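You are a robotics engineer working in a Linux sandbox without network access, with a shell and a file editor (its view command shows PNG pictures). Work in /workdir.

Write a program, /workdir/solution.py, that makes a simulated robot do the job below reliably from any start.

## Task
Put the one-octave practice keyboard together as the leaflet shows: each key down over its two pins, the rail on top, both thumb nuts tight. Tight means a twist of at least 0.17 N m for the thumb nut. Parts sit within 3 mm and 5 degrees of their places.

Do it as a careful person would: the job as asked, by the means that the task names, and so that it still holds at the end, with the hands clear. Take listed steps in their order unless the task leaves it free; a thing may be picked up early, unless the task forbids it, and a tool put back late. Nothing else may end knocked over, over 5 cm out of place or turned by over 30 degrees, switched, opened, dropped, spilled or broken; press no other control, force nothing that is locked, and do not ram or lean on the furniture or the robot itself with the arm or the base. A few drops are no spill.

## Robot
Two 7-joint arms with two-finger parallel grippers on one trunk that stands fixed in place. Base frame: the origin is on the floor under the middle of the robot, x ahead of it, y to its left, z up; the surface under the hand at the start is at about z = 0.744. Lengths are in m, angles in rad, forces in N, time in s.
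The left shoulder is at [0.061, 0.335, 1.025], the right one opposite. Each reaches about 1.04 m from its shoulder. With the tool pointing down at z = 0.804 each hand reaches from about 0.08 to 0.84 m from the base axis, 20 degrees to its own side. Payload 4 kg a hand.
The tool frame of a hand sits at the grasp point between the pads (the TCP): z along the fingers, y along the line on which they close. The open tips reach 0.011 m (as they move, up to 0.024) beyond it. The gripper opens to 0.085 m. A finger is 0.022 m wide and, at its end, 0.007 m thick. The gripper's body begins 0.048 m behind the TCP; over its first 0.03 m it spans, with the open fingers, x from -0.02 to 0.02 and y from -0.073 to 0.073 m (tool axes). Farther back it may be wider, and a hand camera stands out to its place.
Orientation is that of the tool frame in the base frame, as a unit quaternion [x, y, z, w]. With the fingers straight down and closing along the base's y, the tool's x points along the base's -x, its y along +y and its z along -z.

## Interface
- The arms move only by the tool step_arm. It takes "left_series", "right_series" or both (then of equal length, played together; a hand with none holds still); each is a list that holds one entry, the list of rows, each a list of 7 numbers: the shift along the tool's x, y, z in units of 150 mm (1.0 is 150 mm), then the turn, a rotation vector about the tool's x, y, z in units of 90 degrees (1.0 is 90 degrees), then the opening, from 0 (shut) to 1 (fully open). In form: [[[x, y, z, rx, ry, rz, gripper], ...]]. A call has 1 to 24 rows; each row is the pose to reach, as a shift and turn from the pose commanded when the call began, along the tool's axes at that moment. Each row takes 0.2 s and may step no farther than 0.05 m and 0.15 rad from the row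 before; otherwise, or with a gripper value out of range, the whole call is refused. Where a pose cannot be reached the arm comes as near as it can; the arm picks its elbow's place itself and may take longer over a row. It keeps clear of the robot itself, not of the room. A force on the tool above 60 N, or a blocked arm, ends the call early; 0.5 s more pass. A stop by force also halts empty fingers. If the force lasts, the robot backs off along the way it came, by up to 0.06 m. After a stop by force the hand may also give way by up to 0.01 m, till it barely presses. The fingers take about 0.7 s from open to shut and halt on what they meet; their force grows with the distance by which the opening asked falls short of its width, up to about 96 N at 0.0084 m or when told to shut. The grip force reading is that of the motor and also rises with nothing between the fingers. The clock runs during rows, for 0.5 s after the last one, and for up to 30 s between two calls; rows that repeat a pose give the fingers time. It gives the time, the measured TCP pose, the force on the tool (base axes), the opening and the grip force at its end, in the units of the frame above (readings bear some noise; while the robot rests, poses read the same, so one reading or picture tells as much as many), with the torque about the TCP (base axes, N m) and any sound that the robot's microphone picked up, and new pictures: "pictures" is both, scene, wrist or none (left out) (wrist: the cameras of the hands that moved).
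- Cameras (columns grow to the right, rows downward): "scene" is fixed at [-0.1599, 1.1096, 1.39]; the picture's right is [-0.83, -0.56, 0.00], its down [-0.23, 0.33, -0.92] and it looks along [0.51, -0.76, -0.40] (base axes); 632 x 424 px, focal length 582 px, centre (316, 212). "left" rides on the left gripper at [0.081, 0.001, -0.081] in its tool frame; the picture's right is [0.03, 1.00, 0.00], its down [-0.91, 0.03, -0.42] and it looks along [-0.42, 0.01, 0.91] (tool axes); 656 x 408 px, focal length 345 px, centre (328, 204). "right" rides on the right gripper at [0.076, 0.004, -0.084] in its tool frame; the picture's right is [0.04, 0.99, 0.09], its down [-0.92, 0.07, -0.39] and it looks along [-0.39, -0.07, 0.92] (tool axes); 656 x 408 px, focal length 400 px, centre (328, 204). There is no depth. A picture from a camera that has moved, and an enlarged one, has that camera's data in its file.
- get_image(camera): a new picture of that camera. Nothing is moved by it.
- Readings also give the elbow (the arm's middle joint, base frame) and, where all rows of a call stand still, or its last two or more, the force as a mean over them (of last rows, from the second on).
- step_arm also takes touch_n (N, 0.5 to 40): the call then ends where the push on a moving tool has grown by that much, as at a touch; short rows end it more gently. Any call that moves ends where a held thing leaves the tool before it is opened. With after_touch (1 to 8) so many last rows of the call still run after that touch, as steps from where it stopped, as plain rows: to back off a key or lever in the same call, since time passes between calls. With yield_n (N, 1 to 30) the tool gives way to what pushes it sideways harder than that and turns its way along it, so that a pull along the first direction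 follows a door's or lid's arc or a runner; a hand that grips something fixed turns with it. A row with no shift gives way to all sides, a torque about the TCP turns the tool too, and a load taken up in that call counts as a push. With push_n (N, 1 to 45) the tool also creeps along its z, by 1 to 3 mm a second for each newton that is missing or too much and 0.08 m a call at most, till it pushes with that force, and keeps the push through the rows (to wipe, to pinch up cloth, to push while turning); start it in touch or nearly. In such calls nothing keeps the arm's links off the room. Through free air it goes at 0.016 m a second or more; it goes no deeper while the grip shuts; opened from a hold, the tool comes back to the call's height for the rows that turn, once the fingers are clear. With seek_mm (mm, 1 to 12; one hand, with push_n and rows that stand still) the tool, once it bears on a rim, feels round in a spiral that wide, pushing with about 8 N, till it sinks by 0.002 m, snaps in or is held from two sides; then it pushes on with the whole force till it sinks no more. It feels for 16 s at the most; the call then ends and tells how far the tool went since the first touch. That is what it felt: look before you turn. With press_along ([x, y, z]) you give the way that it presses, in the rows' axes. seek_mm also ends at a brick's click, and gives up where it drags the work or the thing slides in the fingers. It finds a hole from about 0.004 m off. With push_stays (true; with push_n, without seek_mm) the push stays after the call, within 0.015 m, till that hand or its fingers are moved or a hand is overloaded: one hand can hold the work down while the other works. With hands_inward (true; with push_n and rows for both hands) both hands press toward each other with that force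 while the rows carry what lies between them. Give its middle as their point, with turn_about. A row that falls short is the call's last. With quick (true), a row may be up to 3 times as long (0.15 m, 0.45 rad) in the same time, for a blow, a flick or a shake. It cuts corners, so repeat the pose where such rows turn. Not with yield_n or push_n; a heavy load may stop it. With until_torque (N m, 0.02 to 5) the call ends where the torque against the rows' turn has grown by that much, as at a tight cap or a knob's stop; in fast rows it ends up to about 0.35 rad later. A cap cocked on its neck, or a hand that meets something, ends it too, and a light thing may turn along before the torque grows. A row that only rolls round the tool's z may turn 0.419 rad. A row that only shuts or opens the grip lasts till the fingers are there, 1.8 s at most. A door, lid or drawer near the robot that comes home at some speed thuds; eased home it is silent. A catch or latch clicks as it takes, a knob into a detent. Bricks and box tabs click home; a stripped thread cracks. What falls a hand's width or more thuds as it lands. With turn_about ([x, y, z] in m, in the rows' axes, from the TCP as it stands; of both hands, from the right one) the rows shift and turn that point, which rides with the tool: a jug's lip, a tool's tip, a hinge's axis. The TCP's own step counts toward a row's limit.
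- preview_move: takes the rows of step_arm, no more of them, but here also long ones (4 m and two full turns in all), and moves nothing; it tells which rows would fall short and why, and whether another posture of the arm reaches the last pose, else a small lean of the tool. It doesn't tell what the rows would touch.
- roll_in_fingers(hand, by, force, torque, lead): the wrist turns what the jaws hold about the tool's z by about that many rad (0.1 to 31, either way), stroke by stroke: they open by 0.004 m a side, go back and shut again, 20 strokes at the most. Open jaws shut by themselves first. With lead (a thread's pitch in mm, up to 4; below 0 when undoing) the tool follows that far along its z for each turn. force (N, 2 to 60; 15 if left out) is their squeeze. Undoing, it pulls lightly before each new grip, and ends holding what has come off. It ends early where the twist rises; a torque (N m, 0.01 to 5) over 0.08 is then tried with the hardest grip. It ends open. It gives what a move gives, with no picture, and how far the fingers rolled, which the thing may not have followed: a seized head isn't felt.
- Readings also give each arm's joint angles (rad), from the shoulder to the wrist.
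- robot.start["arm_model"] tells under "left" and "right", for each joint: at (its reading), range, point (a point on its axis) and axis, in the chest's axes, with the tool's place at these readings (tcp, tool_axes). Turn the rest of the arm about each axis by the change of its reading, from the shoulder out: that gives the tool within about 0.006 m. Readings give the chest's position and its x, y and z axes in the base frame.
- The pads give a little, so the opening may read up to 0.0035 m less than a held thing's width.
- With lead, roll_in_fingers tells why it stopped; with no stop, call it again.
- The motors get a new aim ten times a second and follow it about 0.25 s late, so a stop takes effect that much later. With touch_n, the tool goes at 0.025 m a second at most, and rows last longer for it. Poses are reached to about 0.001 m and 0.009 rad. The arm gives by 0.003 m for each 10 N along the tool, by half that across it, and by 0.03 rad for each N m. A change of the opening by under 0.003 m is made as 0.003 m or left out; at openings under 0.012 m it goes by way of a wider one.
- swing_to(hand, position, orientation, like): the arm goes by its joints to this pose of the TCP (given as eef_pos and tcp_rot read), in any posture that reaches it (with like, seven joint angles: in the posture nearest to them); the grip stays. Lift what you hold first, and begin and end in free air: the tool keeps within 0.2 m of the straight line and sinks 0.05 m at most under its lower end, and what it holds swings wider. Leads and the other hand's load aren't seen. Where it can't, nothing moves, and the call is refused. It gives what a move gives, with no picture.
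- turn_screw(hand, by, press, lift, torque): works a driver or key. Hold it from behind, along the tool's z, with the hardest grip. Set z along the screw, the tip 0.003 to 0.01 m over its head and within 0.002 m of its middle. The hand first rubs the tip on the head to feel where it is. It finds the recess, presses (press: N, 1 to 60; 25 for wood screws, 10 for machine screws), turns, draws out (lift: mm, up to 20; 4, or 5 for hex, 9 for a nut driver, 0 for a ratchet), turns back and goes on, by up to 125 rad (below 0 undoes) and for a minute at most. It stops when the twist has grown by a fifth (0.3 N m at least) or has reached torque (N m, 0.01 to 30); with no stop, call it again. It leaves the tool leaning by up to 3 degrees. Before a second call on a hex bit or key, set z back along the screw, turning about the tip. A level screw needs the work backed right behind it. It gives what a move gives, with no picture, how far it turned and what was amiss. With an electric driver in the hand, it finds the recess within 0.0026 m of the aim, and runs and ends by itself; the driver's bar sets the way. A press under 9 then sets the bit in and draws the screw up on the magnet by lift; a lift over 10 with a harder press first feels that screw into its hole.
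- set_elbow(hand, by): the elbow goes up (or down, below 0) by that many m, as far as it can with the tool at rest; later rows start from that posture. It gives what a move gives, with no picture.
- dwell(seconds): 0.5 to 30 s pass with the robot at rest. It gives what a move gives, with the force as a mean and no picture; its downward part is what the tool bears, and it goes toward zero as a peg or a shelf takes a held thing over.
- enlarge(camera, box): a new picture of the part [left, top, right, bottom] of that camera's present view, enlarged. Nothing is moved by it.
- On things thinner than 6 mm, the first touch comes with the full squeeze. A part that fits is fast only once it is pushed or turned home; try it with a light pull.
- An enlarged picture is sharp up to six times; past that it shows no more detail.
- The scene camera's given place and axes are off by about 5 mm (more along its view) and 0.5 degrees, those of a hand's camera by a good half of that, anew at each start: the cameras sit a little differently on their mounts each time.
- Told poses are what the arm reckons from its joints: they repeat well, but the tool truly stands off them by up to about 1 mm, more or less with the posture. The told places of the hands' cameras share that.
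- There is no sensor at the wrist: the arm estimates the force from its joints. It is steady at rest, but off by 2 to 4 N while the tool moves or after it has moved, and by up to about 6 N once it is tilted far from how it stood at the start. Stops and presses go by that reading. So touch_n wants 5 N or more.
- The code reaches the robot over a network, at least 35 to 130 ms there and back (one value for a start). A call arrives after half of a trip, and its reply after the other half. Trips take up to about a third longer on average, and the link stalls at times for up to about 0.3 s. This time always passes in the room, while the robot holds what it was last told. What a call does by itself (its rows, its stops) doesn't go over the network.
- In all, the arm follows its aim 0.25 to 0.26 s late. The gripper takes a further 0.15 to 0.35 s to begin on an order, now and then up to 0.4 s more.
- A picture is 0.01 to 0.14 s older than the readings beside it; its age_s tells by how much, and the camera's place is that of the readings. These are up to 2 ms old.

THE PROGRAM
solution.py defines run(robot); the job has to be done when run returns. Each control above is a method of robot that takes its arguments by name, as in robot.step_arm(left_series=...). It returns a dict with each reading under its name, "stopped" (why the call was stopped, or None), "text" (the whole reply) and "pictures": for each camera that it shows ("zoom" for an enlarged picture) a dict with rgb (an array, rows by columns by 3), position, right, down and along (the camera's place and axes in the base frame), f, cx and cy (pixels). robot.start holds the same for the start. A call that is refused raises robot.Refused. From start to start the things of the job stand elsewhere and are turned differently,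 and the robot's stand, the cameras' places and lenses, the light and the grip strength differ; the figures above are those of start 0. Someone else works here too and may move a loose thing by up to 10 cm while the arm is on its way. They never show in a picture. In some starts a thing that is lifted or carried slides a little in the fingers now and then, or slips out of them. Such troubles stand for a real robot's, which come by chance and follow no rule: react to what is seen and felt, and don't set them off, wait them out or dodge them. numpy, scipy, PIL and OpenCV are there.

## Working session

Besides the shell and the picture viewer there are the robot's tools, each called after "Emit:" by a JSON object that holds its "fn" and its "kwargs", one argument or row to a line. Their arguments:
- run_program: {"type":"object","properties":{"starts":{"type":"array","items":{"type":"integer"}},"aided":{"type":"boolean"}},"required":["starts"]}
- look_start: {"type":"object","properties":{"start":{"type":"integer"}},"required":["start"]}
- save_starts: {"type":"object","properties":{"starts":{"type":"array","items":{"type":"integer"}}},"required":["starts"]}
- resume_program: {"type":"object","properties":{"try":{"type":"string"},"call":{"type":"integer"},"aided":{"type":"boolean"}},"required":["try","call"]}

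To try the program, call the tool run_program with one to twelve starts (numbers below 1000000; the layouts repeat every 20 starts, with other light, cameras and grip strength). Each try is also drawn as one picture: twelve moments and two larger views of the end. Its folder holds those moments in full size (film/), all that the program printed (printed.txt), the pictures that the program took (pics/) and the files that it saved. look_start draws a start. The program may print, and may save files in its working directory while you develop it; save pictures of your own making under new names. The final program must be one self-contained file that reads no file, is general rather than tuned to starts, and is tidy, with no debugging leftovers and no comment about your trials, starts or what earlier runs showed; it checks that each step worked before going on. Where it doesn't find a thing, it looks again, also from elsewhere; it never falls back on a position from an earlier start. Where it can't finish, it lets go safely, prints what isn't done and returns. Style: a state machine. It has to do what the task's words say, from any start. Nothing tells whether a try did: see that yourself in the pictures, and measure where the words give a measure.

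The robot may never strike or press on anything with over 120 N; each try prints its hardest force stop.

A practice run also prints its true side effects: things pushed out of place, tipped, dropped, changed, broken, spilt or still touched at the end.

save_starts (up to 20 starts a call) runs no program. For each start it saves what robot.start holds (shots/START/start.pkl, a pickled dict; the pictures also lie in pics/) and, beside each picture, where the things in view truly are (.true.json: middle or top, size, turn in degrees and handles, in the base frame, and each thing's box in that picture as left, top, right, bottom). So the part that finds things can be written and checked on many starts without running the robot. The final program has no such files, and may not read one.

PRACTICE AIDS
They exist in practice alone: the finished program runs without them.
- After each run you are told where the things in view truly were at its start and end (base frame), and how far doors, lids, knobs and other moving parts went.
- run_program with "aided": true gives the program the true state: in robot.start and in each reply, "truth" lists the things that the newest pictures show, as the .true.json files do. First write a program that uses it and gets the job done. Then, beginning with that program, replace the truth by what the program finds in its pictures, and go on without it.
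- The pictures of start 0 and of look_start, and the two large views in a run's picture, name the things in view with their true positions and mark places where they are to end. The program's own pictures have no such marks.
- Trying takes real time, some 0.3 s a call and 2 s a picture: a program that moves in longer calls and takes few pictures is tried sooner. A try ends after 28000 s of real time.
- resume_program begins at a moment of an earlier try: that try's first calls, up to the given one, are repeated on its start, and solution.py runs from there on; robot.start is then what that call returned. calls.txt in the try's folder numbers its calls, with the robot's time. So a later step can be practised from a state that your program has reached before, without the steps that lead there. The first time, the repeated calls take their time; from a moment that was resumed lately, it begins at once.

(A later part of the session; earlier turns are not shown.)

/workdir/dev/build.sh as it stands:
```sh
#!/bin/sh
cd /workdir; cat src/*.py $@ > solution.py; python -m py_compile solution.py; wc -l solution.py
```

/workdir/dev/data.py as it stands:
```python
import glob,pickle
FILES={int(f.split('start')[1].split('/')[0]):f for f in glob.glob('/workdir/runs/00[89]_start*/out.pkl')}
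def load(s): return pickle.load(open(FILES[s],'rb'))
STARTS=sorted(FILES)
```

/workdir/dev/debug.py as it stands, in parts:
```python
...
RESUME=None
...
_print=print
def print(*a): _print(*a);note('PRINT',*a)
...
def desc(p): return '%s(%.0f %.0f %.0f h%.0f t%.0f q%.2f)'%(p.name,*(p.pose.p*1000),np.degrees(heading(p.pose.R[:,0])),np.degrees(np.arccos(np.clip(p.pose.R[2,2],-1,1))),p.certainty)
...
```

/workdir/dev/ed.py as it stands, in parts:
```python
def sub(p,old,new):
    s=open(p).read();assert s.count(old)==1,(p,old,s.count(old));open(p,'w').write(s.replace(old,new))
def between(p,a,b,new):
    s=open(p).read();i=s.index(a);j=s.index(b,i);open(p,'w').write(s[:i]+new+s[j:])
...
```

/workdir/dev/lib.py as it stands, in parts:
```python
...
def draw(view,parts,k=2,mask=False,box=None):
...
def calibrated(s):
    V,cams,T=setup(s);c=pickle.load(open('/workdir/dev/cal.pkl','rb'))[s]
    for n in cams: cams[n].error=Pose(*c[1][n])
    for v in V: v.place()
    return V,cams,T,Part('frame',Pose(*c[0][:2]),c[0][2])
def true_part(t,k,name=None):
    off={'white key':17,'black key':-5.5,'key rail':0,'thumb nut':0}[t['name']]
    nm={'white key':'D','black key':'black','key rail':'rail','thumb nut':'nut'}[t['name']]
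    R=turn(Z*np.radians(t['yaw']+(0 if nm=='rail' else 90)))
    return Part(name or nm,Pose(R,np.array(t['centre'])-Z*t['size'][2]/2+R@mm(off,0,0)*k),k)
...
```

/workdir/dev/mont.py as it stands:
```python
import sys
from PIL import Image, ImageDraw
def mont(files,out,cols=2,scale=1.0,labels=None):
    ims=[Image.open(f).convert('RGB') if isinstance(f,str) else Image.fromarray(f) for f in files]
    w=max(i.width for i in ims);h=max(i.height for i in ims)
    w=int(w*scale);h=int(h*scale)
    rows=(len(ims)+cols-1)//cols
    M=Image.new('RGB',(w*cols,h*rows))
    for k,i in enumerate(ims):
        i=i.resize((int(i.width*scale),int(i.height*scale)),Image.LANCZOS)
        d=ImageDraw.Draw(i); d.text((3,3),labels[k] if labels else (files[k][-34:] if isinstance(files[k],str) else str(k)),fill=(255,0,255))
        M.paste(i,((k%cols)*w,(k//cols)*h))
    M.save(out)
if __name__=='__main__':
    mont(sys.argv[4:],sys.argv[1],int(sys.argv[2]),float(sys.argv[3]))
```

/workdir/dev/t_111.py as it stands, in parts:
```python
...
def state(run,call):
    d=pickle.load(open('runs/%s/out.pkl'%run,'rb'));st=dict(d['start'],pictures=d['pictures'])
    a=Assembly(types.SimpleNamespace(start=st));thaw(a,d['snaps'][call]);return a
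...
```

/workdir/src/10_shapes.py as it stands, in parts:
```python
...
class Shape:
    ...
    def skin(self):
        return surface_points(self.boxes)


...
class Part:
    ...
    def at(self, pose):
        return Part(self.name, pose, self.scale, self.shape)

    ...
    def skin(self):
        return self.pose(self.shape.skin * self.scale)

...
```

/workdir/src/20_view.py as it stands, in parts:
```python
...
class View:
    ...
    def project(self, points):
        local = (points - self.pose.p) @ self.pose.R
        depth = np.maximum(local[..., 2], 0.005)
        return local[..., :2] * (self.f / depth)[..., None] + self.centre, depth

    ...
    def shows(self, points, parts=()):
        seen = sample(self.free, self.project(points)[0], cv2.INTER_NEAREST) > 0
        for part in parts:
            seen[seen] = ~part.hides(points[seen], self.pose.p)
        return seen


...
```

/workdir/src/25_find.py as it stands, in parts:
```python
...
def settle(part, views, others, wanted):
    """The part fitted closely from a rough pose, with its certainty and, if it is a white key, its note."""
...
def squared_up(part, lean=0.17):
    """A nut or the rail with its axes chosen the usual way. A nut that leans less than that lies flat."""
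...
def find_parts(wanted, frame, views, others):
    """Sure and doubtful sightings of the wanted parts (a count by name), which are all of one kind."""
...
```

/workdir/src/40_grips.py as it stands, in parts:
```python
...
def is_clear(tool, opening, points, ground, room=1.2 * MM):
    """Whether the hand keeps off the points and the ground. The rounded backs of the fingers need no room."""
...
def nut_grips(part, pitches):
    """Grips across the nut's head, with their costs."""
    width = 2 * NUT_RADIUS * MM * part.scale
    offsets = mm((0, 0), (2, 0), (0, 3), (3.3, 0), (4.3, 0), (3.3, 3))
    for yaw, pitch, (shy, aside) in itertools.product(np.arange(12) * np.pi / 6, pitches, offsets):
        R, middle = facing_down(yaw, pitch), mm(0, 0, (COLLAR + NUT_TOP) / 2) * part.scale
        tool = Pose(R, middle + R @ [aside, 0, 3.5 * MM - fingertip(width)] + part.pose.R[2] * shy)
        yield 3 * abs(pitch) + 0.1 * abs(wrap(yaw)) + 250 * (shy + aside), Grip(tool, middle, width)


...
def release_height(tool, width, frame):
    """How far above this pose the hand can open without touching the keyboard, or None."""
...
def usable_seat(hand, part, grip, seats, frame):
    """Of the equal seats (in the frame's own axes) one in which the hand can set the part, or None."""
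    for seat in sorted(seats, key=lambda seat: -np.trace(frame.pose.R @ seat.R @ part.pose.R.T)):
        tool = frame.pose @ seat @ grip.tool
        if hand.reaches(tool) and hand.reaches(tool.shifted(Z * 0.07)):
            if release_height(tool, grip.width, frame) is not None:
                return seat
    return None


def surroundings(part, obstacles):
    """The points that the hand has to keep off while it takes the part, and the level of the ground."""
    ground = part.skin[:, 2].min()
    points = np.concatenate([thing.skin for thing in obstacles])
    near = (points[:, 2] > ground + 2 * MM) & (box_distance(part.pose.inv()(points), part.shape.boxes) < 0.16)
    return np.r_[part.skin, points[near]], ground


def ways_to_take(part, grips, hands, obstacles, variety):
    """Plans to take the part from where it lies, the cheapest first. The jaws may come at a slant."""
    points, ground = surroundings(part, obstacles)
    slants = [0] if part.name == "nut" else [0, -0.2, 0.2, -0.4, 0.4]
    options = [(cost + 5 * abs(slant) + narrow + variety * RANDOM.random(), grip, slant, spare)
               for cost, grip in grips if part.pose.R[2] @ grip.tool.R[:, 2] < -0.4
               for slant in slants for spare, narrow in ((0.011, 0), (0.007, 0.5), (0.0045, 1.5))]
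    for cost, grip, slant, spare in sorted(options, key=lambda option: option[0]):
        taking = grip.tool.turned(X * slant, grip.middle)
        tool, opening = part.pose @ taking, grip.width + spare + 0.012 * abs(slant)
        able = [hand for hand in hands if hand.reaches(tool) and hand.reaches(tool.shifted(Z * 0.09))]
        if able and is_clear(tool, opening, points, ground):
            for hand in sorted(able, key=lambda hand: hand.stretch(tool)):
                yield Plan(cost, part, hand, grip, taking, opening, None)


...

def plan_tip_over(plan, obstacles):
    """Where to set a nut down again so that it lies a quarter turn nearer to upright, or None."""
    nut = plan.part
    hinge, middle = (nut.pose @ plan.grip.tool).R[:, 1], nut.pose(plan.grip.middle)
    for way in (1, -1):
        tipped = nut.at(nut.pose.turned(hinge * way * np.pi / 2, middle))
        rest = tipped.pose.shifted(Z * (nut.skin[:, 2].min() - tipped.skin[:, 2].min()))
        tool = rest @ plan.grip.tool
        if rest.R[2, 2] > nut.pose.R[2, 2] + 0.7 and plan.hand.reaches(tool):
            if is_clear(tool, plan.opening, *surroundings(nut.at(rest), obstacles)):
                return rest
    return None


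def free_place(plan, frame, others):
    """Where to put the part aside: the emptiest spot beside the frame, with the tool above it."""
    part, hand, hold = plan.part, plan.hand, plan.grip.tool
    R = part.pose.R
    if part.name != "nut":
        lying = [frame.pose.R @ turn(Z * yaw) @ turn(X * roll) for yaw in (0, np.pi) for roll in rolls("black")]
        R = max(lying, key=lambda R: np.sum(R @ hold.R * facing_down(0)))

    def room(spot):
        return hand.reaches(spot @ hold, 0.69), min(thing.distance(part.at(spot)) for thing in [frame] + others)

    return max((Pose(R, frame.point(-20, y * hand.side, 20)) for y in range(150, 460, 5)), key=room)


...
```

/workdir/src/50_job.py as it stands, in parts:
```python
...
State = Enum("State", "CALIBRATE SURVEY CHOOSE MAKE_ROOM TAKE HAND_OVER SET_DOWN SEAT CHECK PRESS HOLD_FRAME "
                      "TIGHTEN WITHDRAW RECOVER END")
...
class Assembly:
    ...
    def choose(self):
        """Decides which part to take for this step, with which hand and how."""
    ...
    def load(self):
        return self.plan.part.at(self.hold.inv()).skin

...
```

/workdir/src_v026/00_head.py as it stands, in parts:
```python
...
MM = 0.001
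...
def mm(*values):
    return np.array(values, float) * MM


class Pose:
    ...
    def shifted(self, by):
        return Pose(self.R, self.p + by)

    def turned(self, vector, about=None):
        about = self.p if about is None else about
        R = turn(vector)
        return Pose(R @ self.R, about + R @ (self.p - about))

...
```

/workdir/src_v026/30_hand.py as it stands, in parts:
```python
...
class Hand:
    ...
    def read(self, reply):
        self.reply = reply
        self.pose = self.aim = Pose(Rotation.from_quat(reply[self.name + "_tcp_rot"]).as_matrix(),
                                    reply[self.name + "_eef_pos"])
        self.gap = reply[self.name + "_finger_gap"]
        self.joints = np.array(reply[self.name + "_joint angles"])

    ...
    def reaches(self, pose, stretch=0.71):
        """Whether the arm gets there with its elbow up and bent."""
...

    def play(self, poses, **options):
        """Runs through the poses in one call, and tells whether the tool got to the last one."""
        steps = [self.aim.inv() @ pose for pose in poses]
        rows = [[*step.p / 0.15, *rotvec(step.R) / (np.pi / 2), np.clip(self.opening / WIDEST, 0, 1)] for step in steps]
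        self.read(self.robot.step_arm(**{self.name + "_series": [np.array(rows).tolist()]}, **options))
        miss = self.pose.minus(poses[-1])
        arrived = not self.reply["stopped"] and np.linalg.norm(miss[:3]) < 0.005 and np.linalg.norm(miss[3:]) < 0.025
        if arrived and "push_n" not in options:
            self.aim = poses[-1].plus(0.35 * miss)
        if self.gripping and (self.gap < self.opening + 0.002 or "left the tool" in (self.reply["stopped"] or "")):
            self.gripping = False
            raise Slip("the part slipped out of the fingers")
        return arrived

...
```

```bash
cd /workdir && cat dev/lib.py dev/t_nut.py; cat > dev/t_n9.py <<'E'
exec(open('dev/lib.py').read())
exec(open('dev/debug.py').read())
def one(s):
    V,cams,T,f=calibrated(s);txt='%d:'%s;L=[]
    for name,hand,most in(('black','right',5),('rail','right',1),('nut','right',2)):
        W=[v for v in V if v.hand==hand and v.tag in('survey','extra','find')]
        a,b=find_parts(Counter([name]*most),f,W,L);L+=a
    txt+=' sure '+' '.join(desc(p) for p in a)+' doubt '+' '.join(desc(p)+'v%d'%sum(v.shows(p.skin[::25],[f]).mean()>.7 for v in W) for p in b)
    txt+='\n   truth '+str([(t['name'],t.get('middle'),t.get('size')) for t in load(s)['truth'] if 'nut' in t['name']])
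    return txt
from multiprocessing import Pool
with Pool(2) as p:
    for t in p.imap(one,[int(a) for a in sys.argv[1:]] or STARTS):_print(t,flush=True)
E
timeout 500 python dev/t_n9.py 0 4 6 13 14 40
```

```text
import glob,sys,os,pickle,time
os.environ.setdefault('OPENBLAS_NUM_THREADS','1')
sys.path.insert(0,'/workdir/dev')
for _f in sorted(glob.glob('/workdir/src/*.py')): exec(compile(open(_f).read(),_f,'exec'))
from data import *
from mont import mont
np.set_printoptions(precision=2,suppress=True,linewidth=170)
def setup(s):
    d=load(s);st=d['start'];cams={}
    for n in('left','right'):
        cams[n]=Camera(Pose(Rotation.from_quat(st[n+'_tcp_rot']).as_matrix(),st[n+'_eef_pos']).inv()@told_pose(st['pictures'][n]))
    V=[]
    for v in d['views']:
        w=View(v['pic'],cams[v['hand']],v['gap']);w.tag=v['tag'];w.hand=v['hand'];w.rgb=v['pic']['rgb'];V.append(w)
    T=[]
    for t in d['truth']:
        if not any(u['name']==t['name'] and np.linalg.norm(np.subtract(u['centre'],t['centre']))<.006 for u in T):T.append(t)
    return V,cams,T
def true_frame(T):
    t=[t for t in T if t['name']=='keyboard frame'][0];R=turn(Z*np.radians(t['yaw']+90));k=t['size'][1]/.280
    return Part('frame',Pose(R,np.array([*t['centre'][:2],t['foot_top_z'][0]])+R@mm(20.7,0,0)*k),k)
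def draw(view,parts,k=2,mask=False,box=None):
    im=cv2.resize(view.rgb,None,fx=k,fy=k,interpolation=cv2.INTER_CUBIC)
    if mask:
        c,_=cv2.findContours(cv2.resize(view.free,None,fx=k,fy=k),cv2.RETR_LIST,cv2.CHAIN_APPROX_SIMPLE);cv2.drawContours(im,c,-1,(255,0,0),1)
    for i,p in enumerate(parts):
        col=[(0,255,0),(255,0,255),(0,255,255),(255,0,0)][i%4]
        for u in view.project(visible_edges(p,view,parts)[0])[0]: cv2.circle(im,tuple(int(x) for x in ((u+.5)*k-.5)*16),int(8+4*k),col,-1,cv2.LINE_AA,4)
        u=view.project(p.pose.p)[0]*k
        if abs(u).max()<5000:cv2.putText(im,p.name,(int(u[0])+12,int(u[1])),0,.45,col,1)
    if box is not None: im=np.ascontiguousarray(im[int(box[1]*k):int(box[3]*k),int(box[0]*k):int(box[2]*k)])
    return im
def calibrated(s):
    V,cams,T=setup(s);c=pickle.load(open('/workdir/dev/cal.pkl','rb'))[s]
    for n in cams: cams[n].error=Pose(*c[1][n])
    for v in V: v.place()
    return V,cams,T,Part('frame',Pose(*c[0][:2]),c[0][2])
def true_part(t,k,name=None):
    off={'white key':17,'black key':-5.5,'key rail':0,'thumb nut':0}[t['name']]
    nm={'white key':'D','black key':'black','key rail':'rail','thumb nut':'nut'}[t['name']]
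    R=turn(Z*np.radians(t['yaw']+(0 if nm=='rail' else 90)))
    return Part(name or nm,Pose(R,np.array(t['centre'])-Z*t['size'][2]/2+R@mm(off,0,0)*k),k)
class runlog:
        s.d=pickle.load(open('/workdir/runs/'+path+'/out.pkl','rb'));s.cams={}
        for n,(m,e) in s.d['cams'].items(): s.cams[n]=Camera(Pose(*m));s.cams[n].error=Pose(*e)
    def __len__(s): return len(s.d['log'])
    def __getitem__(s,i):
        if isinstance(i,slice): return [s[k] for k in range(len(s))[i]]
        e=s.d['log'][i];pic=dict(e['pic'])
        if pic['rgb'].ndim<3: pic['rgb']=cv2.imdecode(pic['rgb'],1)
        v=View(pic,s.cams[e['hand']],e['gap']);v.tag=e['tag'];v.hand=e['hand'];v.rgb=pic['rgb'];v.truth=e.get('truth')
        v.parts=[Part(n,Pose(R,p),k) for n,R,p,k in e['parts']];return v
exec(open('dev/t_drop.py').read())
def one(k):
    a,V,T=case(k);t=time.time();out=[]
    for r in range(5):
        S,D=find_parts(Counter([a.step.name]),a.frame,V,a.loose)
        out.append('+'.join('q%.2f e%.0f t%.0f'%(p.certainty,min(err(p,T),999),np.degrees(np.arccos(np.clip(p.pose.R[2,2],-1,1)))) for p in S) or '-')
    return '%d %s:%d | '%(k,DR[k]['run'][1:].replace('_start','/'),DR[k]['pic'])+' | '.join(out)+' %.0fs'%((time.time()-t)/5)
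if sys.argv[0].endswith('t_nut.py'):
  from multiprocessing import Pool
  with Pool(2) as p:
    for t in p.imap(one,[int(a) for a in sys.argv[1:]] or [k for k in range(len(DR)) if DR[k]['snap']['done']>12]):print(t)
0: sure nut(436 -473 743 h0 t0 q0.93) doubt nut(582 -433 744 h0 t0 q0.88)v1 nut(582 -432 745 h0 t0 q0.88)v1 nut(582 -432 745 h0 t0 q0.87)v1 nut(475 322 745 h174 t54 q0.71)v1 nut(631 153 778 h-11 t114 q0.61)v2 nut(627 136 771 h168 t67 q0.59)v2 nut(317 6 769 h77 t116 q0.51)v2 nut(370 110 786 h-105 t66 q0.47)v1
   truth [('thumb nut', None, [0.024, 0.024, 0.014]), ('thumb nut', None, [0.024, 0.024, 0.014])]
4: sure nut(571 -399 742 h0 t0 q0.92) doubt nut(668 -365 730 h-106 t13 q0.86)v1 nut(591 220 740 h174 t73 q0.79)v1 nut(591 216 752 h174 t70 q0.79)v1 nut(393 345 742 h174 t58 q0.76)v1 nut(587 210 774 h174 t70 q0.76)v1 nut(398 334 761 h172 t54 q0.66)v1 nut(340 161 735 h179 t12 q0.57)v2 nut(558 148 746 h-6 t94 q0.54)v2 nut(341 163 751 h104 t153 q0.53)v2
   truth [('thumb nut', None, [0.024, 0.024, 0.014]), ('thumb nut', None, [0.024, 0.024, 0.014])]
6: sure nut(566 -332 746 h18 t90 q0.85) doubt nut(693 -217 738 h0 t0 q0.87)v1 nut(693 -217 737 h0 t0 q0.86)v1 nut(694 -220 734 h-164 t14 q0.86)v1 nut(489 305 742 h-171 t63 q0.78)v1 nut(489 301 749 h-171 t63 q0.76)v1 nut(468 373 750 h13 t123 q0.60)v1 nut(471 351 775 h20 t107 q0.56)v1 nut(261 293 744 h39 t48 q0.48)v0
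   truth [('thumb nut', None, [0.023, 0.023, 0.014]), ('thumb nut', None, [0.023, 0.023, 0.014])]
13: sure nut(670 -363 752 h0 t0 q0.79) doubt nut(459 -408 753 h0 t0 q0.83)v1 nut(393 301 756 h-176 t58 q0.73)v1 nut(457 -408 747 h0 t0 q0.72)v1 nut(594 265 782 h-176 t72 q0.72)v1 nut(599 276 768 h-171 t58 q0.68)v1 nut(401 285 785 h-176 t55 q0.67)v1 nut(401 344 772 h-174 t50 q0.61)v1 nut(399 347 767 h-174 t53 q0.61)v1 nut(400 349 790 h21 t113 q0.57)v1 nut(386 417 760 h-177 t54 q0.53)v1 nut(392 401 777 h-175 t65 q0.53)v1 nut(756 -564 800 h22 t129 q0.48)v1
   truth [('thumb nut', None, [0.025, 0.025, 0.015]), ('thumb nut', None, [0.025, 0.025, 0.015])]
14: sure nut(679 -339 747 h0 t0 q0.78) doubt nut(580 387 743 h-170 t51 q0.74)v1 nut(578 374 759 h-170 t51 q0.69)v1 nut(579 382 748 h-171 t54 q0.68)v1 nut(397 218 767 h176 t65 q0.63)v2 nut(397 217 767 h176 t66 q0.63)v2 nut(397 218 767 h176 t65 q0.63)v2 nut(397 217 767 h176 t66 q0.62)v2 nut(396 218 766 h175 t64 q0.61)v2 nut(379 396 751 h-175 t47 q0.58)v1 nut(625 206 749 h-142 t21 q0.52)v2 nut(624 207 748 h-151 t18 q0.51)v2
   truth [('thumb nut', None, [0.024, 0.024, 0.014]), ('thumb nut', None, [0.024, 0.024, 0.014])]
40: sure nut(437 -473 744 h0 t0 q0.94) doubt nut(583 -434 740 h0 t0 q0.88)v1 nut(583 -434 742 h0 t0 q0.86)v1 nut(582 -432 748 h0 t0 q0.86)v1 nut(449 242 781 h-13 t119 q0.79)v1 nut(647 194 794 h166 t64 q0.76)v1 nut(650 198 783 h165 t68 q0.75)v1 nut(478 314 754 h173 t55 q0.73)v1 nut(477 315 753 h172 t55 q0.73)v1 nut(657 206 765 h165 t64 q0.73)v1 nut(478 314 753 h174 t56 q0.73)v1 nut(449 235 789 h-12 t103 q0.64)v1 nut(628 134 773 h169 t70 q0.64)v2 nut(628 134 773 h168 t69 q0.64)v2 nut(632 151 777 h-13 t108 q0.63)v2 nut(666 180 756 h132 t125 q0.62)v1 nut(632 151 777 h-13 t108 q0.62)v2 nut(445 225 772 h167 t63 q0.61)v1 nut(398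 95 771 h72 t109 q0.60)v2 nut(633 150 778 h-18 t107 q0.60)v2
   truth [('thumb nut', None, [0.024, 0.024, 0.014]), ('thumb nut', None, [0.024, 0.024, 0.014])]
```

```bash
cd /workdir && cat > dev/t_n10.py <<'E'
exec(open('dev/lib.py').read())
exec(open('dev/debug.py').read())
V,cams,T,f=calibrated(6)
W=[v for v in V if v.hand=='right' and v.tag in('survey','extra','find')]
N=[true_part(t,f.scale) for t in T if 'nut' in t['name']]
_print([t for t in T if 'nut' in t['name']])
for r in range(3):
    a,b=find_parts(Counter(['nut']*2),f,W,[])
    _print([desc(p) for p in a],[desc(p) for p in b[:3]])
ims=[]
for n in N:
  m=settle(n,W,[f],['nut']);_print(desc(m))
  for v in W:
    u=v.project(n.pose.p)[0]
    if 0<u[0]<656 and 0<u[1]<408:
        _print(u,v.shows(n.skin[::25],[f]).mean())
        u=np.clip(u,40,[616,368])
        ims.append(draw(v,a,k=5,box=[u[0]-40,u[1]-40,u[0]+40,u[1]+40],mask=True)[:395,:395])
cv2.imwrite('pics/a.png',np.hstack(ims)[...,::-1])
E
python dev/t_n10.py
```

```text
[{'name': 'thumb nut', 'centre': [0.693, -0.217, 0.743], 'size': [0.023, 0.023, 0.014], 'yaw': -64.0, 'tilt': 0, 'foot_top_z': [0.736, 0.75]}, {'name': 'thumb nut', 'centre': [0.568, -0.338, 0.747], 'size': [0.023, 0.023, 0.014], 'yaw': -162.0, 'tilt': 90, 'foot_top_z': [0.732, 0.762]}]
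['nut(566 -332 746 h18 t90 q0.85)'] ['nut(693 -217 739 h0 t0 q0.87)', 'nut(693 -217 735 h0 t0 q0.86)', 'nut(693 -217 735 h0 t0 q0.86)']
['nut(566 -332 746 h18 t90 q0.84)'] ['nut(693 -217 736 h0 t0 q0.87)', 'nut(693 -217 739 h0 t0 q0.86)', 'nut(694 -220 737 h-165 t14 q0.86)']
['nut(566 -332 746 h18 t90 q0.86)'] ['nut(693 -217 735 h0 t0 q0.87)', 'nut(693 -217 734 h0 t0 q0.86)', 'nut(493 295 760 h-171 t61 q0.79)']
nut(692 -216 737 h24 t5 q0.86)
[385.68 100.12] 1.0
nut(567 -338 734 h-116 t20 q0.47)
[533.03 117.75] 1.0
[352.59 127.48] 1.0
[495.43 249.24] 0.7142857142857143
```

View /workdir/pics/a.png

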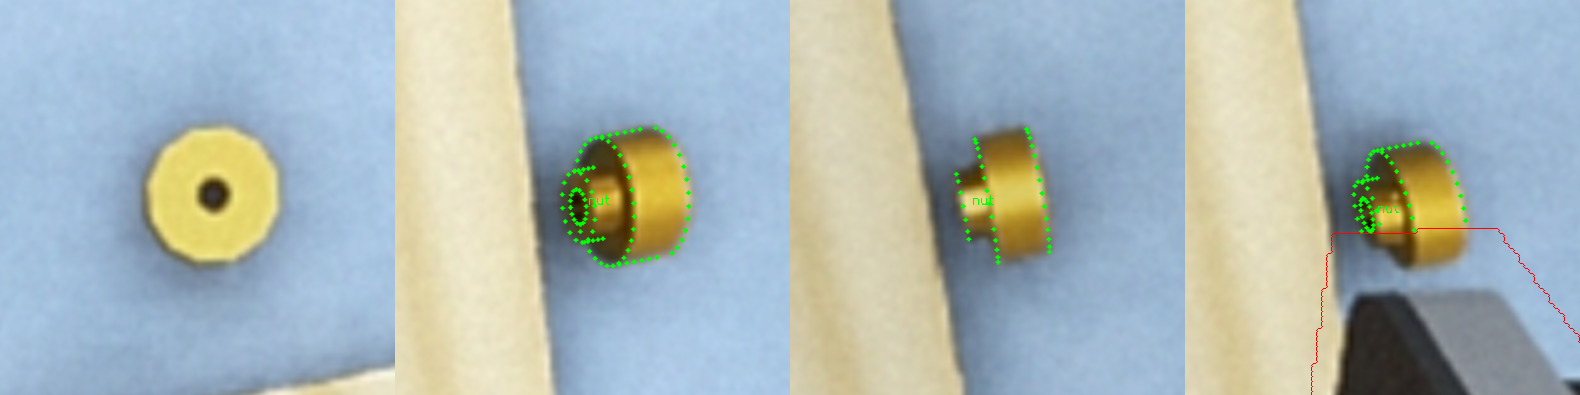

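```bash
cd /workdir; ls runs | grep 027; for x in "17 545" "15 292" "16 572"; do set -- $x; python - <<E
import pickle
d=pickle.load(open('/workdir/runs/027_start$1/out.pkl','rb'))
print([(k,v['state'],v['done'],v['setbacks']) for k,v in d['snaps'].items() if abs(k-$2)<25])
E
grep -E "^ *$2[ :.]" runs/027_start$1/calls.txt | cut -c1-200; done; head -3 runs/027_start17/calls.txt | cut -c1-200; cat dev/exp8.py | head -20
```

```text
027_start0
027_start10
027_start11
027_start15
027_start16
027_start17
027_start19
027_start3
027_start4
027_start7
027_start8
027_start9
[(531, 'CHECK', 12, 1), (532, 'CHOOSE', 13, 0), (545, 'RECOVER', 13, 0), (552, 'CHOOSE', 13, 1), (563, 'SEAT', 13, 1)]
545 1042.2 s step_arm
[(270, 'HAND_OVER', 1, 2), (278, 'RECOVER', 1, 2), (279, 'SET_DOWN', 1, 3), (283, 'RECOVER', 1, 3), (284, 'SURVEY', 1, 4), (292, 'CHOOSE', 1, 4), (302, 'HAND_OVER', 1, 4), (310, 'RECOVER', 1, 4), (311, 'SET_DOWN', 1, 5), (315, 'RECOVER', 1, 5), (316, 'SURVEY', 1, 6)]
292 753.9 s step_arm
[(560, 'SEAT', 10, 1), (571, 'CHECK', 10, 1), (572, 'CHOOSE', 11, 0), (577, 'RECOVER', 11, 0), (578, 'SURVEY', 11, 1), (594, 'CHOOSE', 11, 1)]
572 1166.1 s step_arm
1 1.1 s step_arm
2 6.5 s step_arm
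3 7.6 s step_arm
def tr(h):
    T=h.reply.get('truth') or []
    n=min([t for t in T if t['name']=='thumb nut'],key=lambda t:np.linalg.norm(t['centre']-h.pose.p),default=None)
    f=[t for t in T if t['name']=='keyboard frame']
    return (n and (n['yaw'],n['centre'][2]),f and f[0]['yaw'])
def tz(h): return h.reply[h.name+'_ft_torque'][2]
def HOOK(a,state):
    if state is State.CHOOSE and a.done==0: a.done=12
    if state is not State.TIGHTEN: return state
    self=a
    frame, stud = self.frame, self.step.seats[0]
    hand = min(self.hands, key=lambda hand: np.linalg.norm(frame.pose(stud.p) - hand.shoulder))
    width = 2 * NUT_RADIUS * MM * frame.scale
    grip = Pose(facing_down(0), Z * ((COLLAR + 2) * MM * frame.scale + fingertip(width)))
    self.make_way_for(hand)
    hand.opening = width + 0.011
    self.travel(hand, frame.pose @ stud @ grip)
    view = hand.snap()
    self.track_frame([view], [Part("nut", frame.pose @ stud, frame.scale)])
    tool = self.frame.pose @ stud @ grip
```

```bash
cd /workdir && cat > dev/res.py <<'E'
MAXSETB=10
CASES={1042.2:('027_start17',545,15),753.9:('027_start15',292,3),1166.1:('027_start16',572,12)}
_run=run
def run(robot):
    global RESUME,HOOK
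    c=CASES[min(CASES,key=lambda t:abs(t-robot.start['time_s']))];RESUME=c[:2]
    def HOOK(a,state):
        if NOW[0]==c[1]: a.released=True
        return State.WITHDRAW if a.done>=c[2] and state is State.CHOOSE else state
    _run(robot)
E
dev/build.sh dev/debug.py dev/res.py
```

```text
1844 solution.py
```

Emit:
{"fn": "resume_program", "kwargs": {
  "try": "027_start17",
  "call": 545,
  "aided": true
}}

```text
start 17: the program ran to its end; ended at 1786 s after 291 calls; force stops 0; side effects: none; picture: runs/028_start17/film.png
truly, at the start (base frame, m): keyboard frame middle [0.53, 0.067, 0.781], turned -97.0 degrees; white key middle [0.634, 0.499, 0.773], turned -104.0 degrees; white key middle [0.567, 0.366, 0.773], turned -101.0 degrees; white key middle [0.558, 0.321, 0.773], turned 79.0 degrees; white key middle [0.553, 0.218, 0.77], turned -92.0 degrees; white key middle [0.55, 0.283, 0.773], turned 79.0 degrees; white key middle [0.577, 0.414, 0.773], turned -101.0 degrees; white key middle [0.586, 0.472, 0.773], turned -106.0 degrees; black key middle [0.564, -0.076, 0.758], turned -99.0 degrees; black key middle [0.487, -0.14, 0.774], turned 86.0 degrees; black key middle [0.462, -0.188, 0.774], turned 72.0 degrees; black key middle [0.458, -0.238, 0.774], turned 79.0 degrees; black key middle [0.441, -0.283, 0.774], turned 74.0 degrees; key rail middle [0.402, -0.332, 0.769], turned 162.0 degrees; thumb nut middle [0.505, -0.449, 0.751], turned 114.0 degrees; thumb nut middle [0.48, -0.391, 0.759], turned -16.0 degrees
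truly, at the end (base frame, m): 
left thumb nut, SURVEY: the arm does not get there
left thumb nut, TAKE: the part is no longer where it was
left thumb nut, SURVEY: the arm does not get there
DEV ABORT
DONE 14 pics 52 real 2228 cpu 62
```

```bash
cd /workdir; cut -c1-260 runs/028_start17/log.txt
```

```text
 545    0.0 RECOVER right thumb nut
 545    0.0 SURVEY right thumb nut
 553 1055.9     scan pic 2 [ 0.5  -0.23  0.87] new nut(462 -218 768 h0 t180 q0.85) gone hints
 553 1055.9 CHOOSE right thumb nut [0.12 0.46 1.04 1.55 0.88] [1.72 0.45 2.13 1.08 0.48]
 553 1055.9     plan nut(505 -449 746 h0 t0 q0.85) right cost 0.02 x 0 rot [0. 0. 0.] slant 0.00 open 35.3  
 553 1055.9 TAKE right thumb nut
 559 1068.5     refine [ 0.31 -0.39 -1.16 -0.02  0.01 -0.03] 0.84
 559 1068.5     close pic 4 nut(505 -449 745 h-0 t0 q0.00) sup 0.88 col 1.00
 562 1074.6     squeeze pic 4 24.3 0.0231 76.0 [-1.0, 1.1, 1.2]
 564 1077.3 SEAT right thumb nut [0.12 0.46 1.04 1.55 0.88] [0.37 0.75 1.04 1.09 0.93]
 566 1081.7     grip pic 5 [ 0.02 -0.27  0.03  3.39 -0.21 -0.  ] 0.79
 566 1081.7     frame pic 5 True [ 0.03  0.44  0.29 -0.26 -1.06 -0.71] 0.89
 569 1084.7     grip pic 6 [ 0.04 -0.26  0.05  2.91 -0.14 -0.  ] 0.82
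 569 1084.7     frame pic 6 True [-0.5   0.16  0.21 -0.11  1.38 -0.24] 0.87
 571 1086.6     lower True [-0.19 -0.13 -0.64 -2.74  0.48  0.41] [0.0, -0.3, -0.7]
 573 1090.1 CHECK right thumb nut
 574 1090.9     frame pic 7 True [-0.29 -0.08 -0.57 -0.48 -1.25 -3.  ] 0.89
 574 1090.9     seated pic 7 nut [0.26 0.13 0.14] [ 0.26 -0.13 -0.13] 0.86 col 1.00
 574 1090.9 HOLD_FRAME right thumb nut
 578 1101.8     step_arm stopped in row 6 (left hand): the force on the tool changed by as much as was asked; the commanded pose now li [] [[0.4902, 0.1726, 0.8114]]
 579 1103.6 TIGHTEN right thumb nut
 581 1108.9     frame pic 8 True [ 0.25  0.07  0.07  0.42  0.09 -0.46] 0.88
 581 1108.9     seated pic 8 nut [0.33 0.25 0.14] [ 0.33 -0.25  0.12] 0.85 col 1.00
 584 1171.9     roll_in_fingers  ['fingers rolled: 13.998', 'strokes: 6'] [[0.5166, -0.0251, 0.8391]]
 585 1233.1     roll_in_fingers  ['fingers rolled: 13.788', 'strokes: 5'] [[0.517, -0.025, 0.8371]]
 586 1273.9     roll_in_fingers the twist at the wrist rose to the torque asked for ['fingers rolled: 5.847', 'strokes: 4'] [[0.5168, -0.0262, 0.8366]]
 587 1285.7     roll_in_fingers the twist at the wrist rose to the torque asked for ['fingers rolled: 0.017', 'strokes: 2'] [[0.5169, -0.0265, 0.8373]]
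 590 1289.1     frame pic 9 True [ 0.29 -0.65  0.    0.8   1.03  0.32] 0.77
 590 1289.1     seated pic 9 nut [0.31 0.2  0.28] [ 0.31 -0.2   0.26] 0.84 col 1.00
 591 1290.6     SHORT left [0.49 0.17 0.87] [ 0.6   0.6  -6.12  8.08 -2.81 -1.57] [0.574, 0.649, 0.7, 1.822, -0.887, 1.066, 0.705]
 593 1292.1 CHOOSE left thumb nut [0.57 0.64 0.7  1.08 0.69] [ 0.86  0.74  0.49  1.08 -2.05]
 593 1292.1 MAKE_ROOM left thumb nut
 593 1292.1     plan ASIDE nut(462 -218 768 h0 t180 q0.85) right cost 8.72 x 0 rot [0.   0.   2.55] slant 0.00 open 35.3 [ 0.47 -0.4   0.77]
 593 1292.1 TAKE left thumb nut
 600 1308.0     refine [ 0.71 -0.6   0.95  0.    0.02  4.87] 0.86
 600 1308.0     close pic 11 nut(463 -218 769 h0 t180 q0.00) sup 0.85 col 1.00
 603 1314.0     squeeze pic 11 24.3 0.0231 68.5 [0.2, 1.7, 2.8]
 605 1316.5 SET_DOWN left thumb nut [0.1  0.46 1.02 1.54 0.88] [ 0.55  1.    0.77  1.74 -2.9 ]
 608 1323.6     step_arm stopped in row 20 (right hand): the force on the tool changed by as much as was asked; the commanded pose now  [] [[0.4857, -0.4019, 0.781]]
 610 1326.5 SETBACK
 610 1326.5 RECOVER left thumb nut
 611 1327.6 SURVEY left thumb nut
 620 1342.2     scan pic 14 [ 0.49 -0.4   0.78] new nut(472 -401 768 h0 t180 q0.83) gone hints
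 620 1342.2 CHOOSE left thumb nut [0.1  0.46 1.02 1.54 0.88] [ 0.06 -0.06  0.56  0.93  0.44]
 620 1342.2 MAKE_ROOM left thumb nut
 620 1342.2     plan ASIDE nut(472 -401 768 h0 t180 q0.83) right cost 8.85 x 0 rot [ 0.   -0.52  2.4 ] slant 0.00 open 35.3 [ 0.5  -0.21  0.77]
 620 1342.2 TAKE left thumb nut
 626 1359.3     refine [ 0.91 -0.41 -0.94  0.02 -0.04  4.66] 0.77
 626 1359.3     close pic 16 nut(473 -402 767 h0 t180 q0.00) sup 0.89 col 1.00
 629 1365.2     squeeze pic 16 24.3 0.0231 68.6 [-0.3, 0.4, -0.3]
 631 1367.7 SET_DOWN left thumb nut [0.1  0.46 1.02 1.54 0.88] [ 0.48  1.11  0.95  1.65 -2.23]
 633 1373.9     step_arm stopped in row 19 (right hand): the force on the tool changed by as much as was asked; the commanded pose now  [] [[0.5072, -0.2059, 0.7844]]
 635 1377.0 SETBACK
 635 1377.0 RECOVER left thumb nut
 636 1378.6 SURVEY left thumb nut
 637 1379.7     SHORT right [ 0.54 -0.19  0.86] [ -0.14  -0.03 -17.14   4.04  -5.79   2.81] [0.408, 1.272, 0.239, 0.545, -0.058, 2.054, -2.878]
 638 1380.5     SHORT right [ 0.54 -0.19  0.86] [ -0.04   0.27 -11.04   4.7   -8.29   2.51] [0.41, 1.264, 0.241, 0.545, -0.056, 2.059, -2.876]
 639 1381.2     SHORT right [ 0.54 -0.19  1.08] [   1.1     0.2  -218.8     4.9   -18.32    0.19] [0.412, 1.234, 0.243, 0.564, -0.056, 2.051, -2.875]
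 643 1389.4     set_elbow  [] [[0.3796, -0.5114, 1.0795]]
 644 1390.6     swing_to  [] [[0.3797, -0.5113, 1.0796]]
 647 1399.9     SHORT right [ 0.54 -0.19  0.86] [  3.46 -10.33   4.06  13.39 -18.77  29.09] [0.368, 1.227, 0.098, 0.565, 0.075, 2.053, -2.882]
 648 1400.6     SHORT right [ 0.54 -0.19  0.86] [  1.96  -7.73   2.26   7.16 -21.16  22.8 ] [0.394, 1.225, 0.185, 0.576, 0.007, 2.044, -2.866]
 648 1400.6 PRINT left thumb nut, SURVEY: the arm does not get there
 648 1400.6 SETBACK
 648 1400.6 RECOVER left thumb nut
 648 1400.6 SURVEY left thumb nut
 655 1412.6     scan pic 19 [ 0.51 -0.21  0.78] new nut(495 -211 769 h0 t180 q0.87) gone hints
 655 1412.6 CHOOSE left thumb nut [0.1  0.46 1.02 1.54 0.88] [-0.01 -0.1  -0.19  0.93 -0.34]
 655 1412.6 MAKE_ROOM left thumb nut
 655 1412.6     plan ASIDE nut(495 -211 769 h0 t180 q0.87) right cost 9.03 x 0 rot [0.  0.  2.4] slant 0.00 open 35.3 [ 0.47 -0.4   0.77]
 655 1412.6 TAKE left thumb nut
 661 1429.3     refine [ 1.29 -0.19 -1.07  0.02  0.02 -1.13] 0.63
 661 1429.3     close pic 21 nut(496 -211 768 h-0 t180 q0.00) sup 0.86 col 1.00
 664 1435.1     squeeze pic 21 24.3 0.0244 75.9 [0.1, 1.7, 3.5]
 666 1437.5 SET_DOWN left thumb nut [0.1  0.46 1.02 1.54 0.88] [-0.06  1.21 -0.72  1.94  2.63]
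 669 1444.8     step_arm stopped in row 20 (right hand): the force on the tool changed by as much as was asked; the commanded pose now  [] [[0.4873, -0.4027, 0.7789]]
 671 1447.8 SETBACK
 671 1447.8 RECOVER left thumb nut
 672 1449.0 SURVEY left thumb nut
 682 1465.4     scan pic 24 [ 0.49 -0.4   0.78] new nut(473 -403 768 h0 t180 q0.89) gone hints
 682 1465.4 CHOOSE left thumb nut [0.1  0.46 1.02 1.54 0.88] [-0.51 -0.05  0.05  0.94  0.52]
 682 1465.4 MAKE_ROOM left thumb nut
 682 1465.4     plan ASIDE nut(473 -403 768 h0 t180 q0.89) right cost 8.84 x 0 rot [0.   1.05 2.55] slant 0.00 open 35.3 [ 0.5  -0.21  0.77]
 682 1465.4 TAKE left thumb nut
 687 1481.2     refine [ 0.41 -0.29 -0.06  0.   -0.01 -0.61] 0.77
 687 1481.2 PRINT left thumb nut, TAKE: the part is no longer where it was
 687 1481.2 SETBACK
 687 1481.2 RECOVER left thumb nut
 688 1483.7 SURVEY left thumb nut
 696 1496.2     scan pic 29 [ 0.47 -0.4   0.77] new nut(442 -324 768 h0 t180 q0.80) gone hints
 696 1496.2 CHOOSE left thumb nut [0.1  0.46 1.02 1.54 0.88] [-0.41 -0.04  0.17  0.94  0.54]
 696 1496.2 MAKE_ROOM left thumb nut
 696 1496.2     plan ASIDE nut(442 -324 768 h0 t180 q0.80) right cost 9.06 x 0 rot [0.  0.  2.4] slant 0.00 open 35.3 [ 0.5  -0.18  0.77]
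 696 1496.2 TAKE left thumb nut
 702 1514.2     refine [ 1.43 -0.24  0.7   0.01  0.01  7.05] 0.72
 702 1514.2     close pic 31 nut(444 -324 769 h0 t180 q0.00) sup 0.90 col 1.00
 705 1520.0     squeeze pic 31 24.3 0.0231 68.4 [0.1, 1.7, 0.7]
 707 1522.5 SET_DOWN left thumb nut [0.1  0.46 1.02 1.54 0.88] [ 0.31  1.02  0.65  1.78 -2.79]
 709 1528.9     step_arm stopped in row 20 (right hand): the force on the tool changed by as much as was asked; the commanded pose now  [] [[0.5127, -0.1803, 0.7793]]
 711 1532.1 SETBACK
 711 1532.1 RECOVER left thumb nut
 712 1532.8     SHORT right [ 0.55 -0.18  0.82] [-21.31  -0.57 -22.42   5.23  -3.2    0.77] [0.435, 1.346, 0.826, 0.695, -0.778, 2.049, -3.06]
 712 1532.8 SURVEY left thumb nut
 713 1533.8     SHORT right [ 0.53 -0.18  0.86] [ -1.7   -1.5  -37.28   5.61  -6.31  -2.17] [0.431, 1.295, 0.787, 0.721, -0.731, 2.053, -3.058]
 714 1534.7     SHORT right [ 0.53 -0.18  0.86] [ -3.    -1.1  -26.28  -0.7  -10.77  -1.89] [0.44, 1.272, 0.792, 0.733, -0.721, 2.058, -3.058]
 715 1535.7     SHORT right [ 0.53 -0.18  1.08] [  -2.     -1.4  -227.7     5.42  -10.78    8.63] [0.435, 1.227, 0.742, 0.756, -0.667, 2.049, -3.06]
 719 1545.0     set_elbow  [] [[0.379, -0.5113, 1.0795]]
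 720 1546.6     swing_to  [] [[0.379, -0.5112, 1.0795]]
 731 1570.5     frame pic 34 True [-0.49  0.08  0.01 -2.72 -0.19 -2.82] 0.76
 731 1570.5     seated pic 34 nut [0.22 0.03 0.39] [ 0.22 -0.03 -0.39] 0.20 col 0.54
 731 1570.5     scan pic 34 [ 0.51 -0.18  0.78] new nut(499 -180 769 h0 t180 q0.88) gone hints
 731 1570.5 CHOOSE left thumb nut [0.1  0.46 1.02 1.54 0.88] [ 0.76 -0.06  0.29  0.96 -0.69]
 731 1570.5 MAKE_ROOM left thumb nut
 731 1570.5     plan ASIDE nut(499 -180 769 h0 t180 q0.88) right cost 8.91 x 0 rot [0.   0.   2.55] slant 0.00 open 35.3 [ 0.47 -0.4   0.77]
 731 1570.5 TAKE left thumb nut
 737 1587.6     refine [ 1.39 -0.39 -1.1   0.   -0.01  6.59] 0.80
 737 1587.6     close pic 36 nut(500 -180 768 h0 t180 q0.00) sup 0.87 col 1.00
 740 1593.5     squeeze pic 36 24.3 0.0231 68.4 [0.0, 1.3, 1.4]
 742 1596.0 SET_DOWN left thumb nut [0.1  0.46 1.02 1.54 0.88] [ 0.15  1.02 -0.22  1.72  2.83]
 745 1604.1     step_arm stopped in row 20 (right hand): the force on the tool changed by as much as was asked; the commanded pose now  [] [[0.4838, -0.4009, 0.7793]]
 747 1607.7 SETBACK
 747 1607.7 RECOVER left thumb nut
 748 1608.9 SURVEY left thumb nut
 758 1625.4     scan pic 39 [ 0.48 -0.4   0.78] new nut(471 -400 768 h0 t180 q0.89) gone hints
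 758 1625.4 CHOOSE left thumb nut [0.1  0.46 1.02 1.54 0.88] [-0.5  -0.06  0.09  0.95  0.55]
 758 1625.4 MAKE_ROOM left thumb nut
 758 1625.4     plan ASIDE nut(471 -400 768 h0 t180 q0.89) right cost 8.84 x 0 rot [ 0.   -0.52  2.4 ] slant 0.00 open 35.3 [ 0.5  -0.21  0.77]
 758 1625.4 TAKE left thumb nut
 764 1642.6     refine [ 0.98 -0.21 -1.19  0.01 -0.01 -0.63] 0.82
 764 1642.6     close pic 41 nut(472 -400 767 h-0 t180 q0.00) sup 0.85 col 1.00
 767 1648.5     squeeze pic 41 24.3 0.0244 77.0 [-0.4, 2.9, 0.0]
 769 1651.0 SET_DOWN left thumb nut [0.1  0.46 1.02 1.54 0.88] [ 0.33  1.    0.55  1.62 -2.47]
 772 1658.2     step_arm stopped in row 20 (right hand): the force on the tool changed by as much as was asked; the commanded pose now  [] [[0.5056, -0.2051, 0.7777]]
 774 1661.1 SETBACK
 774 1661.1 RECOVER left thumb nut
 775 1662.2 SURVEY left thumb nut
 776 1663.5     SHORT right [ 0.54 -0.19  0.86] [  1.67   0.21 -11.31   3.91 -19.25   0.73] [0.422, 1.258, 0.274, 0.557, -0.079, 2.051, -2.868]
 777 1664.3     SHORT right [ 0.54 -0.19  0.86] [ -0.13   0.01  -8.41   3.91 -19.25   0.73] [0.396, 1.248, 0.161, 0.567, 0.007, 2.047, -2.904]
 778 1665.0     SHORT right [ 0.54 -0.19  1.08] [   0.5     0.1  -220.8     5.94   -4.95    0.5 ] [0.412, 1.236, 0.229, 0.572, -0.045, 2.051, -2.878]
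 782 1673.6     set_elbow  [] [[0.3799, -0.5114, 1.0805]]
 783 1674.9     swing_to  [] [[0.3799, -0.5114, 1.0805]]
 786 1684.3     SHORT right [ 0.54 -0.19  0.86] [ -0.13  -0.29   0.99   9.12 -21.72  11.89] [0.36, 1.23, 0.0, 0.571, 0.131, 2.054, -2.946]
 787 1685.0     SHORT right [ 0.54 -0.19  0.86] [ -0.23  -0.09   0.99   9.12 -21.72  11.89] [0.36, 1.23, 0.002, 0.571, 0.129, 2.054, -2.946]
 787 1685.0 PRINT left thumb nut, SURVEY: the arm does not get there
 787 1685.0 SETBACK
 787 1685.0 RECOVER left thumb nut
 787 1685.0 SURVEY left thumb nut
 794 1697.0     scan pic 44 [ 0.51 -0.21  0.78] new nut(496 -214 770 h0 t180 q0.85) gone hints
 794 1697.0 CHOOSE left thumb nut [0.1  0.46 1.02 1.54 0.88] [-0.29 -0.11 -0.48  0.93 -0.34]
 794 1697.0 MAKE_ROOM left thumb nut
 794 1697.0     plan ASIDE nut(496 -214 770 h0 t180 q0.85) right cost 9.00 x 0 rot [ 0.   -0.52 -2.7 ] slant 0.00 open 35.3 [ 0.47 -0.4   0.77]
 794 1697.0 TAKE left thumb nut
 800 1713.0     refine [ 0.2  -1.05 -1.63  0.01 -0.02 -0.26] 0.75
 800 1713.0     close pic 46 nut(496 -215 768 h-0 t180 q0.00) sup 0.85 col 1.00
 803 1719.3     squeeze pic 46 24.3 0.0244 77.0 [-0.7, -0.9, 0.8]
 805 1721.8 SET_DOWN left thumb nut [0.1  0.46 1.02 1.54 0.88] [-0.1   0.41 -0.31  0.13 -2.53]
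 807 1728.3     step_arm stopped in row 20 (right hand): the force on the tool changed by as much as was asked; the commanded pose now  [] [[0.4651, -0.4061, 0.7795]]
 809 1731.4 SETBACK
 809 1731.4 RECOVER left thumb nut
 810 1732.7 SURVEY left thumb nut
 820 1749.2     scan pic 49 [ 0.46 -0.41  0.78] new nut(473 -401 768 h0 t180 q0.88) gone hints
 820 1749.2 CHOOSE left thumb nut [0.1  0.46 1.02 1.54 0.88] [-1.28 -0.1  -0.57  0.98  0.7 ]
 820 1749.2 MAKE_ROOM left thumb nut
 820 1749.2     plan ASIDE nut(473 -401 768 h0 t180 q0.88) right cost 9.07 x 0 rot [0.   1.05 2.55] slant 0.00 open 35.3 [ 0.5  -0.21  0.77]
 820 1749.2 TAKE left thumb nut
 826 1767.1     refine [ 0.47 -0.41  0.18 -0.02  0.02 10.14] 0.77
 826 1767.1     close pic 51 nut(474 -401 768 h1 t180 q0.00) sup 0.82 col 1.00
 829 1773.1     squeeze pic 51 24.3 0.0228 67.5 [-0.6, 0.5, 1.4]
 831 1775.5 SET_DOWN left thumb nut [0.1  0.46 1.02 1.54 0.88] [-0.94  1.14 -1.15  1.48  1.95]
 834 1782.8     step_arm stopped in row 20 (right hand): the force on the tool changed by as much as was asked; the commanded pose now  [] [[0.5015, -0.2206, 0.7789]]
 836 1785.8 SETBACK
 836 1785.8 PRINT DEV ABORT
 836 1785.8 PRINT DONE 14 pics 52 real 2228 cpu 62
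```

```bash
cd /workdir; cat dev/t_111.py dev/ed.py; python - <<'E'
exec(open('/workdir/dev/ed.py').read())
sub(G,"offsets = mm((0, 0), (2, 0), (0, 3), (3.3, 0), (4.3, 0), (3.3, 3))","offsets = mm((0, 0), (2, 0), (0, 3), (3.3, 0), (4.3, 0), (3.3, 3), (5, 1.5))")
between(G,"def plan_tip_over","def free_place",'''def plan_tip_over(plan, obstacles):
    """Where to set a nut down again so that it lies a quarter turn nearer to upright, or None."""
    nut = plan.part
    hinge, middle = (nut.pose @ plan.grip.tool).R[:, 1], nut.pose(plan.grip.middle)
    for way in (1, -1):
        tipped = nut.at(nut.pose.turned(hinge * way * np.pi / 2, middle))
        rest = tipped.pose.shifted(Z * (nut.skin[:, 2].min() - tipped.skin[:, 2].min()))
        tool = rest @ plan.grip.tool
        if rest.R[2, 2] > nut.pose.R[2, 2] + 0.7 and plan.hand.can_lift_from(tool):
            if is_clear(tool.shifted(Z * MM), plan.opening, *surroundings(nut.at(rest), obstacles)):
                return rest
    return None


''')
sub(G,"able = [hand for hand in hands if hand.reaches(tool) and hand.reaches(tool.shifted(Z * 0.09))]","able = [hand for hand in hands if hand.can_lift_from(tool)]")
sub(G,"""        if hand.reaches(tool) and hand.reaches(tool.shifted(Z * 0.07)):
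            if release_height(tool, grip.width, frame) is not None:
                return seat
""","""        if hand.can_lift_from(tool, 0.07) and release_height(tool, grip.width, frame) is not None:
            return seat
""")
sub(G,"return hand.reaches(spot @ hold, 0.69), min(","return hand.can_lift_from(spot @ hold), min(")
sub(H,"    def play(self","""    def can_lift_from(self, pose, height=0.09):
        return self.reaches(pose) and self.reaches(pose.shifted(Z * height))

    def play(self""")
E
cat > dev/t_tip.py <<'E'
exec(open('dev/t_111.py').read().split('if __name__')[0])
for c in (593,620,655,682,696,731):
    a=state('028_start17',c);t=time.time()
    a=a[0] if isinstance(a,tuple) else a
    r=a.choose();_print(c,r,TXT[-1][:150] if TXT else '','%.1fs'%(time.time()-t))
    if a.rest:
        p=a.plan;_print('   tool z',(p.part.pose@p.taking).R[:,2],(a.rest@p.taking).R[:,2],'x',(p.part.pose@p.taking).R[:,0])
        a.loose=[squared_up(p.part.at(a.rest))];a.loose[0].certainty=.85;r=a.choose();_print('  then',r,TXT[-1][:150])
E
python dev/t_tip.py
```

```text
exec(open('dev/lib.py').read())
exec(open('dev/debug.py').read())
import types;View.n=0;LOG.append(dict(parts=[]))
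def state(run,call):
    d=pickle.load(open('runs/%s/out.pkl'%run,'rb'));st=dict(d['start'],pictures=d['pictures'])
    a=Assembly(types.SimpleNamespace(start=st));thaw(a,d['snaps'][call]);return a
if __name__=='__main__' and len(sys.argv)>1:
    V=runlog('022_start111');a=state('022_start111',186)
    for W in (V[48:51],V[57:60]):
      for roll in (1.15,-1.15):
        p=Part('F',Pose(turn(Z*.05)@turn(X*roll),mm(425,220,737)),a.frame.scale)
        p,q=settle(p,W,[a.frame]);print(desc(p),q,support(p,W,[a.frame]))
        if q>.45:
          for v in W:
            s,m=visible_spots(p,v,[a.frame]);c,r=np.rint(v.project(s)[0]).astype(int).T
            for k in set(m): print('  ',k,(m==k).sum(),((v.materials[:,r,c][:,m==k]+1)/2).mean(1),v.image[r,c][m==k].mean(0),v.level)
def sub(p,old,new):
    s=open(p).read();assert s.count(old)==1,(p,old,s.count(old));open(p,'w').write(s.replace(old,new))
def between(p,a,b,new):
    s=open(p).read();i=s.index(a);j=s.index(b,i);open(p,'w').write(s[:i]+new+s[j:])
HD,S,V,F,H,G,J=['/workdir/src/'+n+'.py' for n in '00_head 10_shapes 20_view 25_find 30_hand 40_grips 50_job'.split()]
593 State.MAKE_ROOM  2.9s
620 State.MAKE_ROOM  3.0s
655 State.MAKE_ROOM  1.1s
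682 State.MAKE_ROOM  2.9s
696 State.MAKE_ROOM  3.2s
731 State.MAKE_ROOM  1.3s
```

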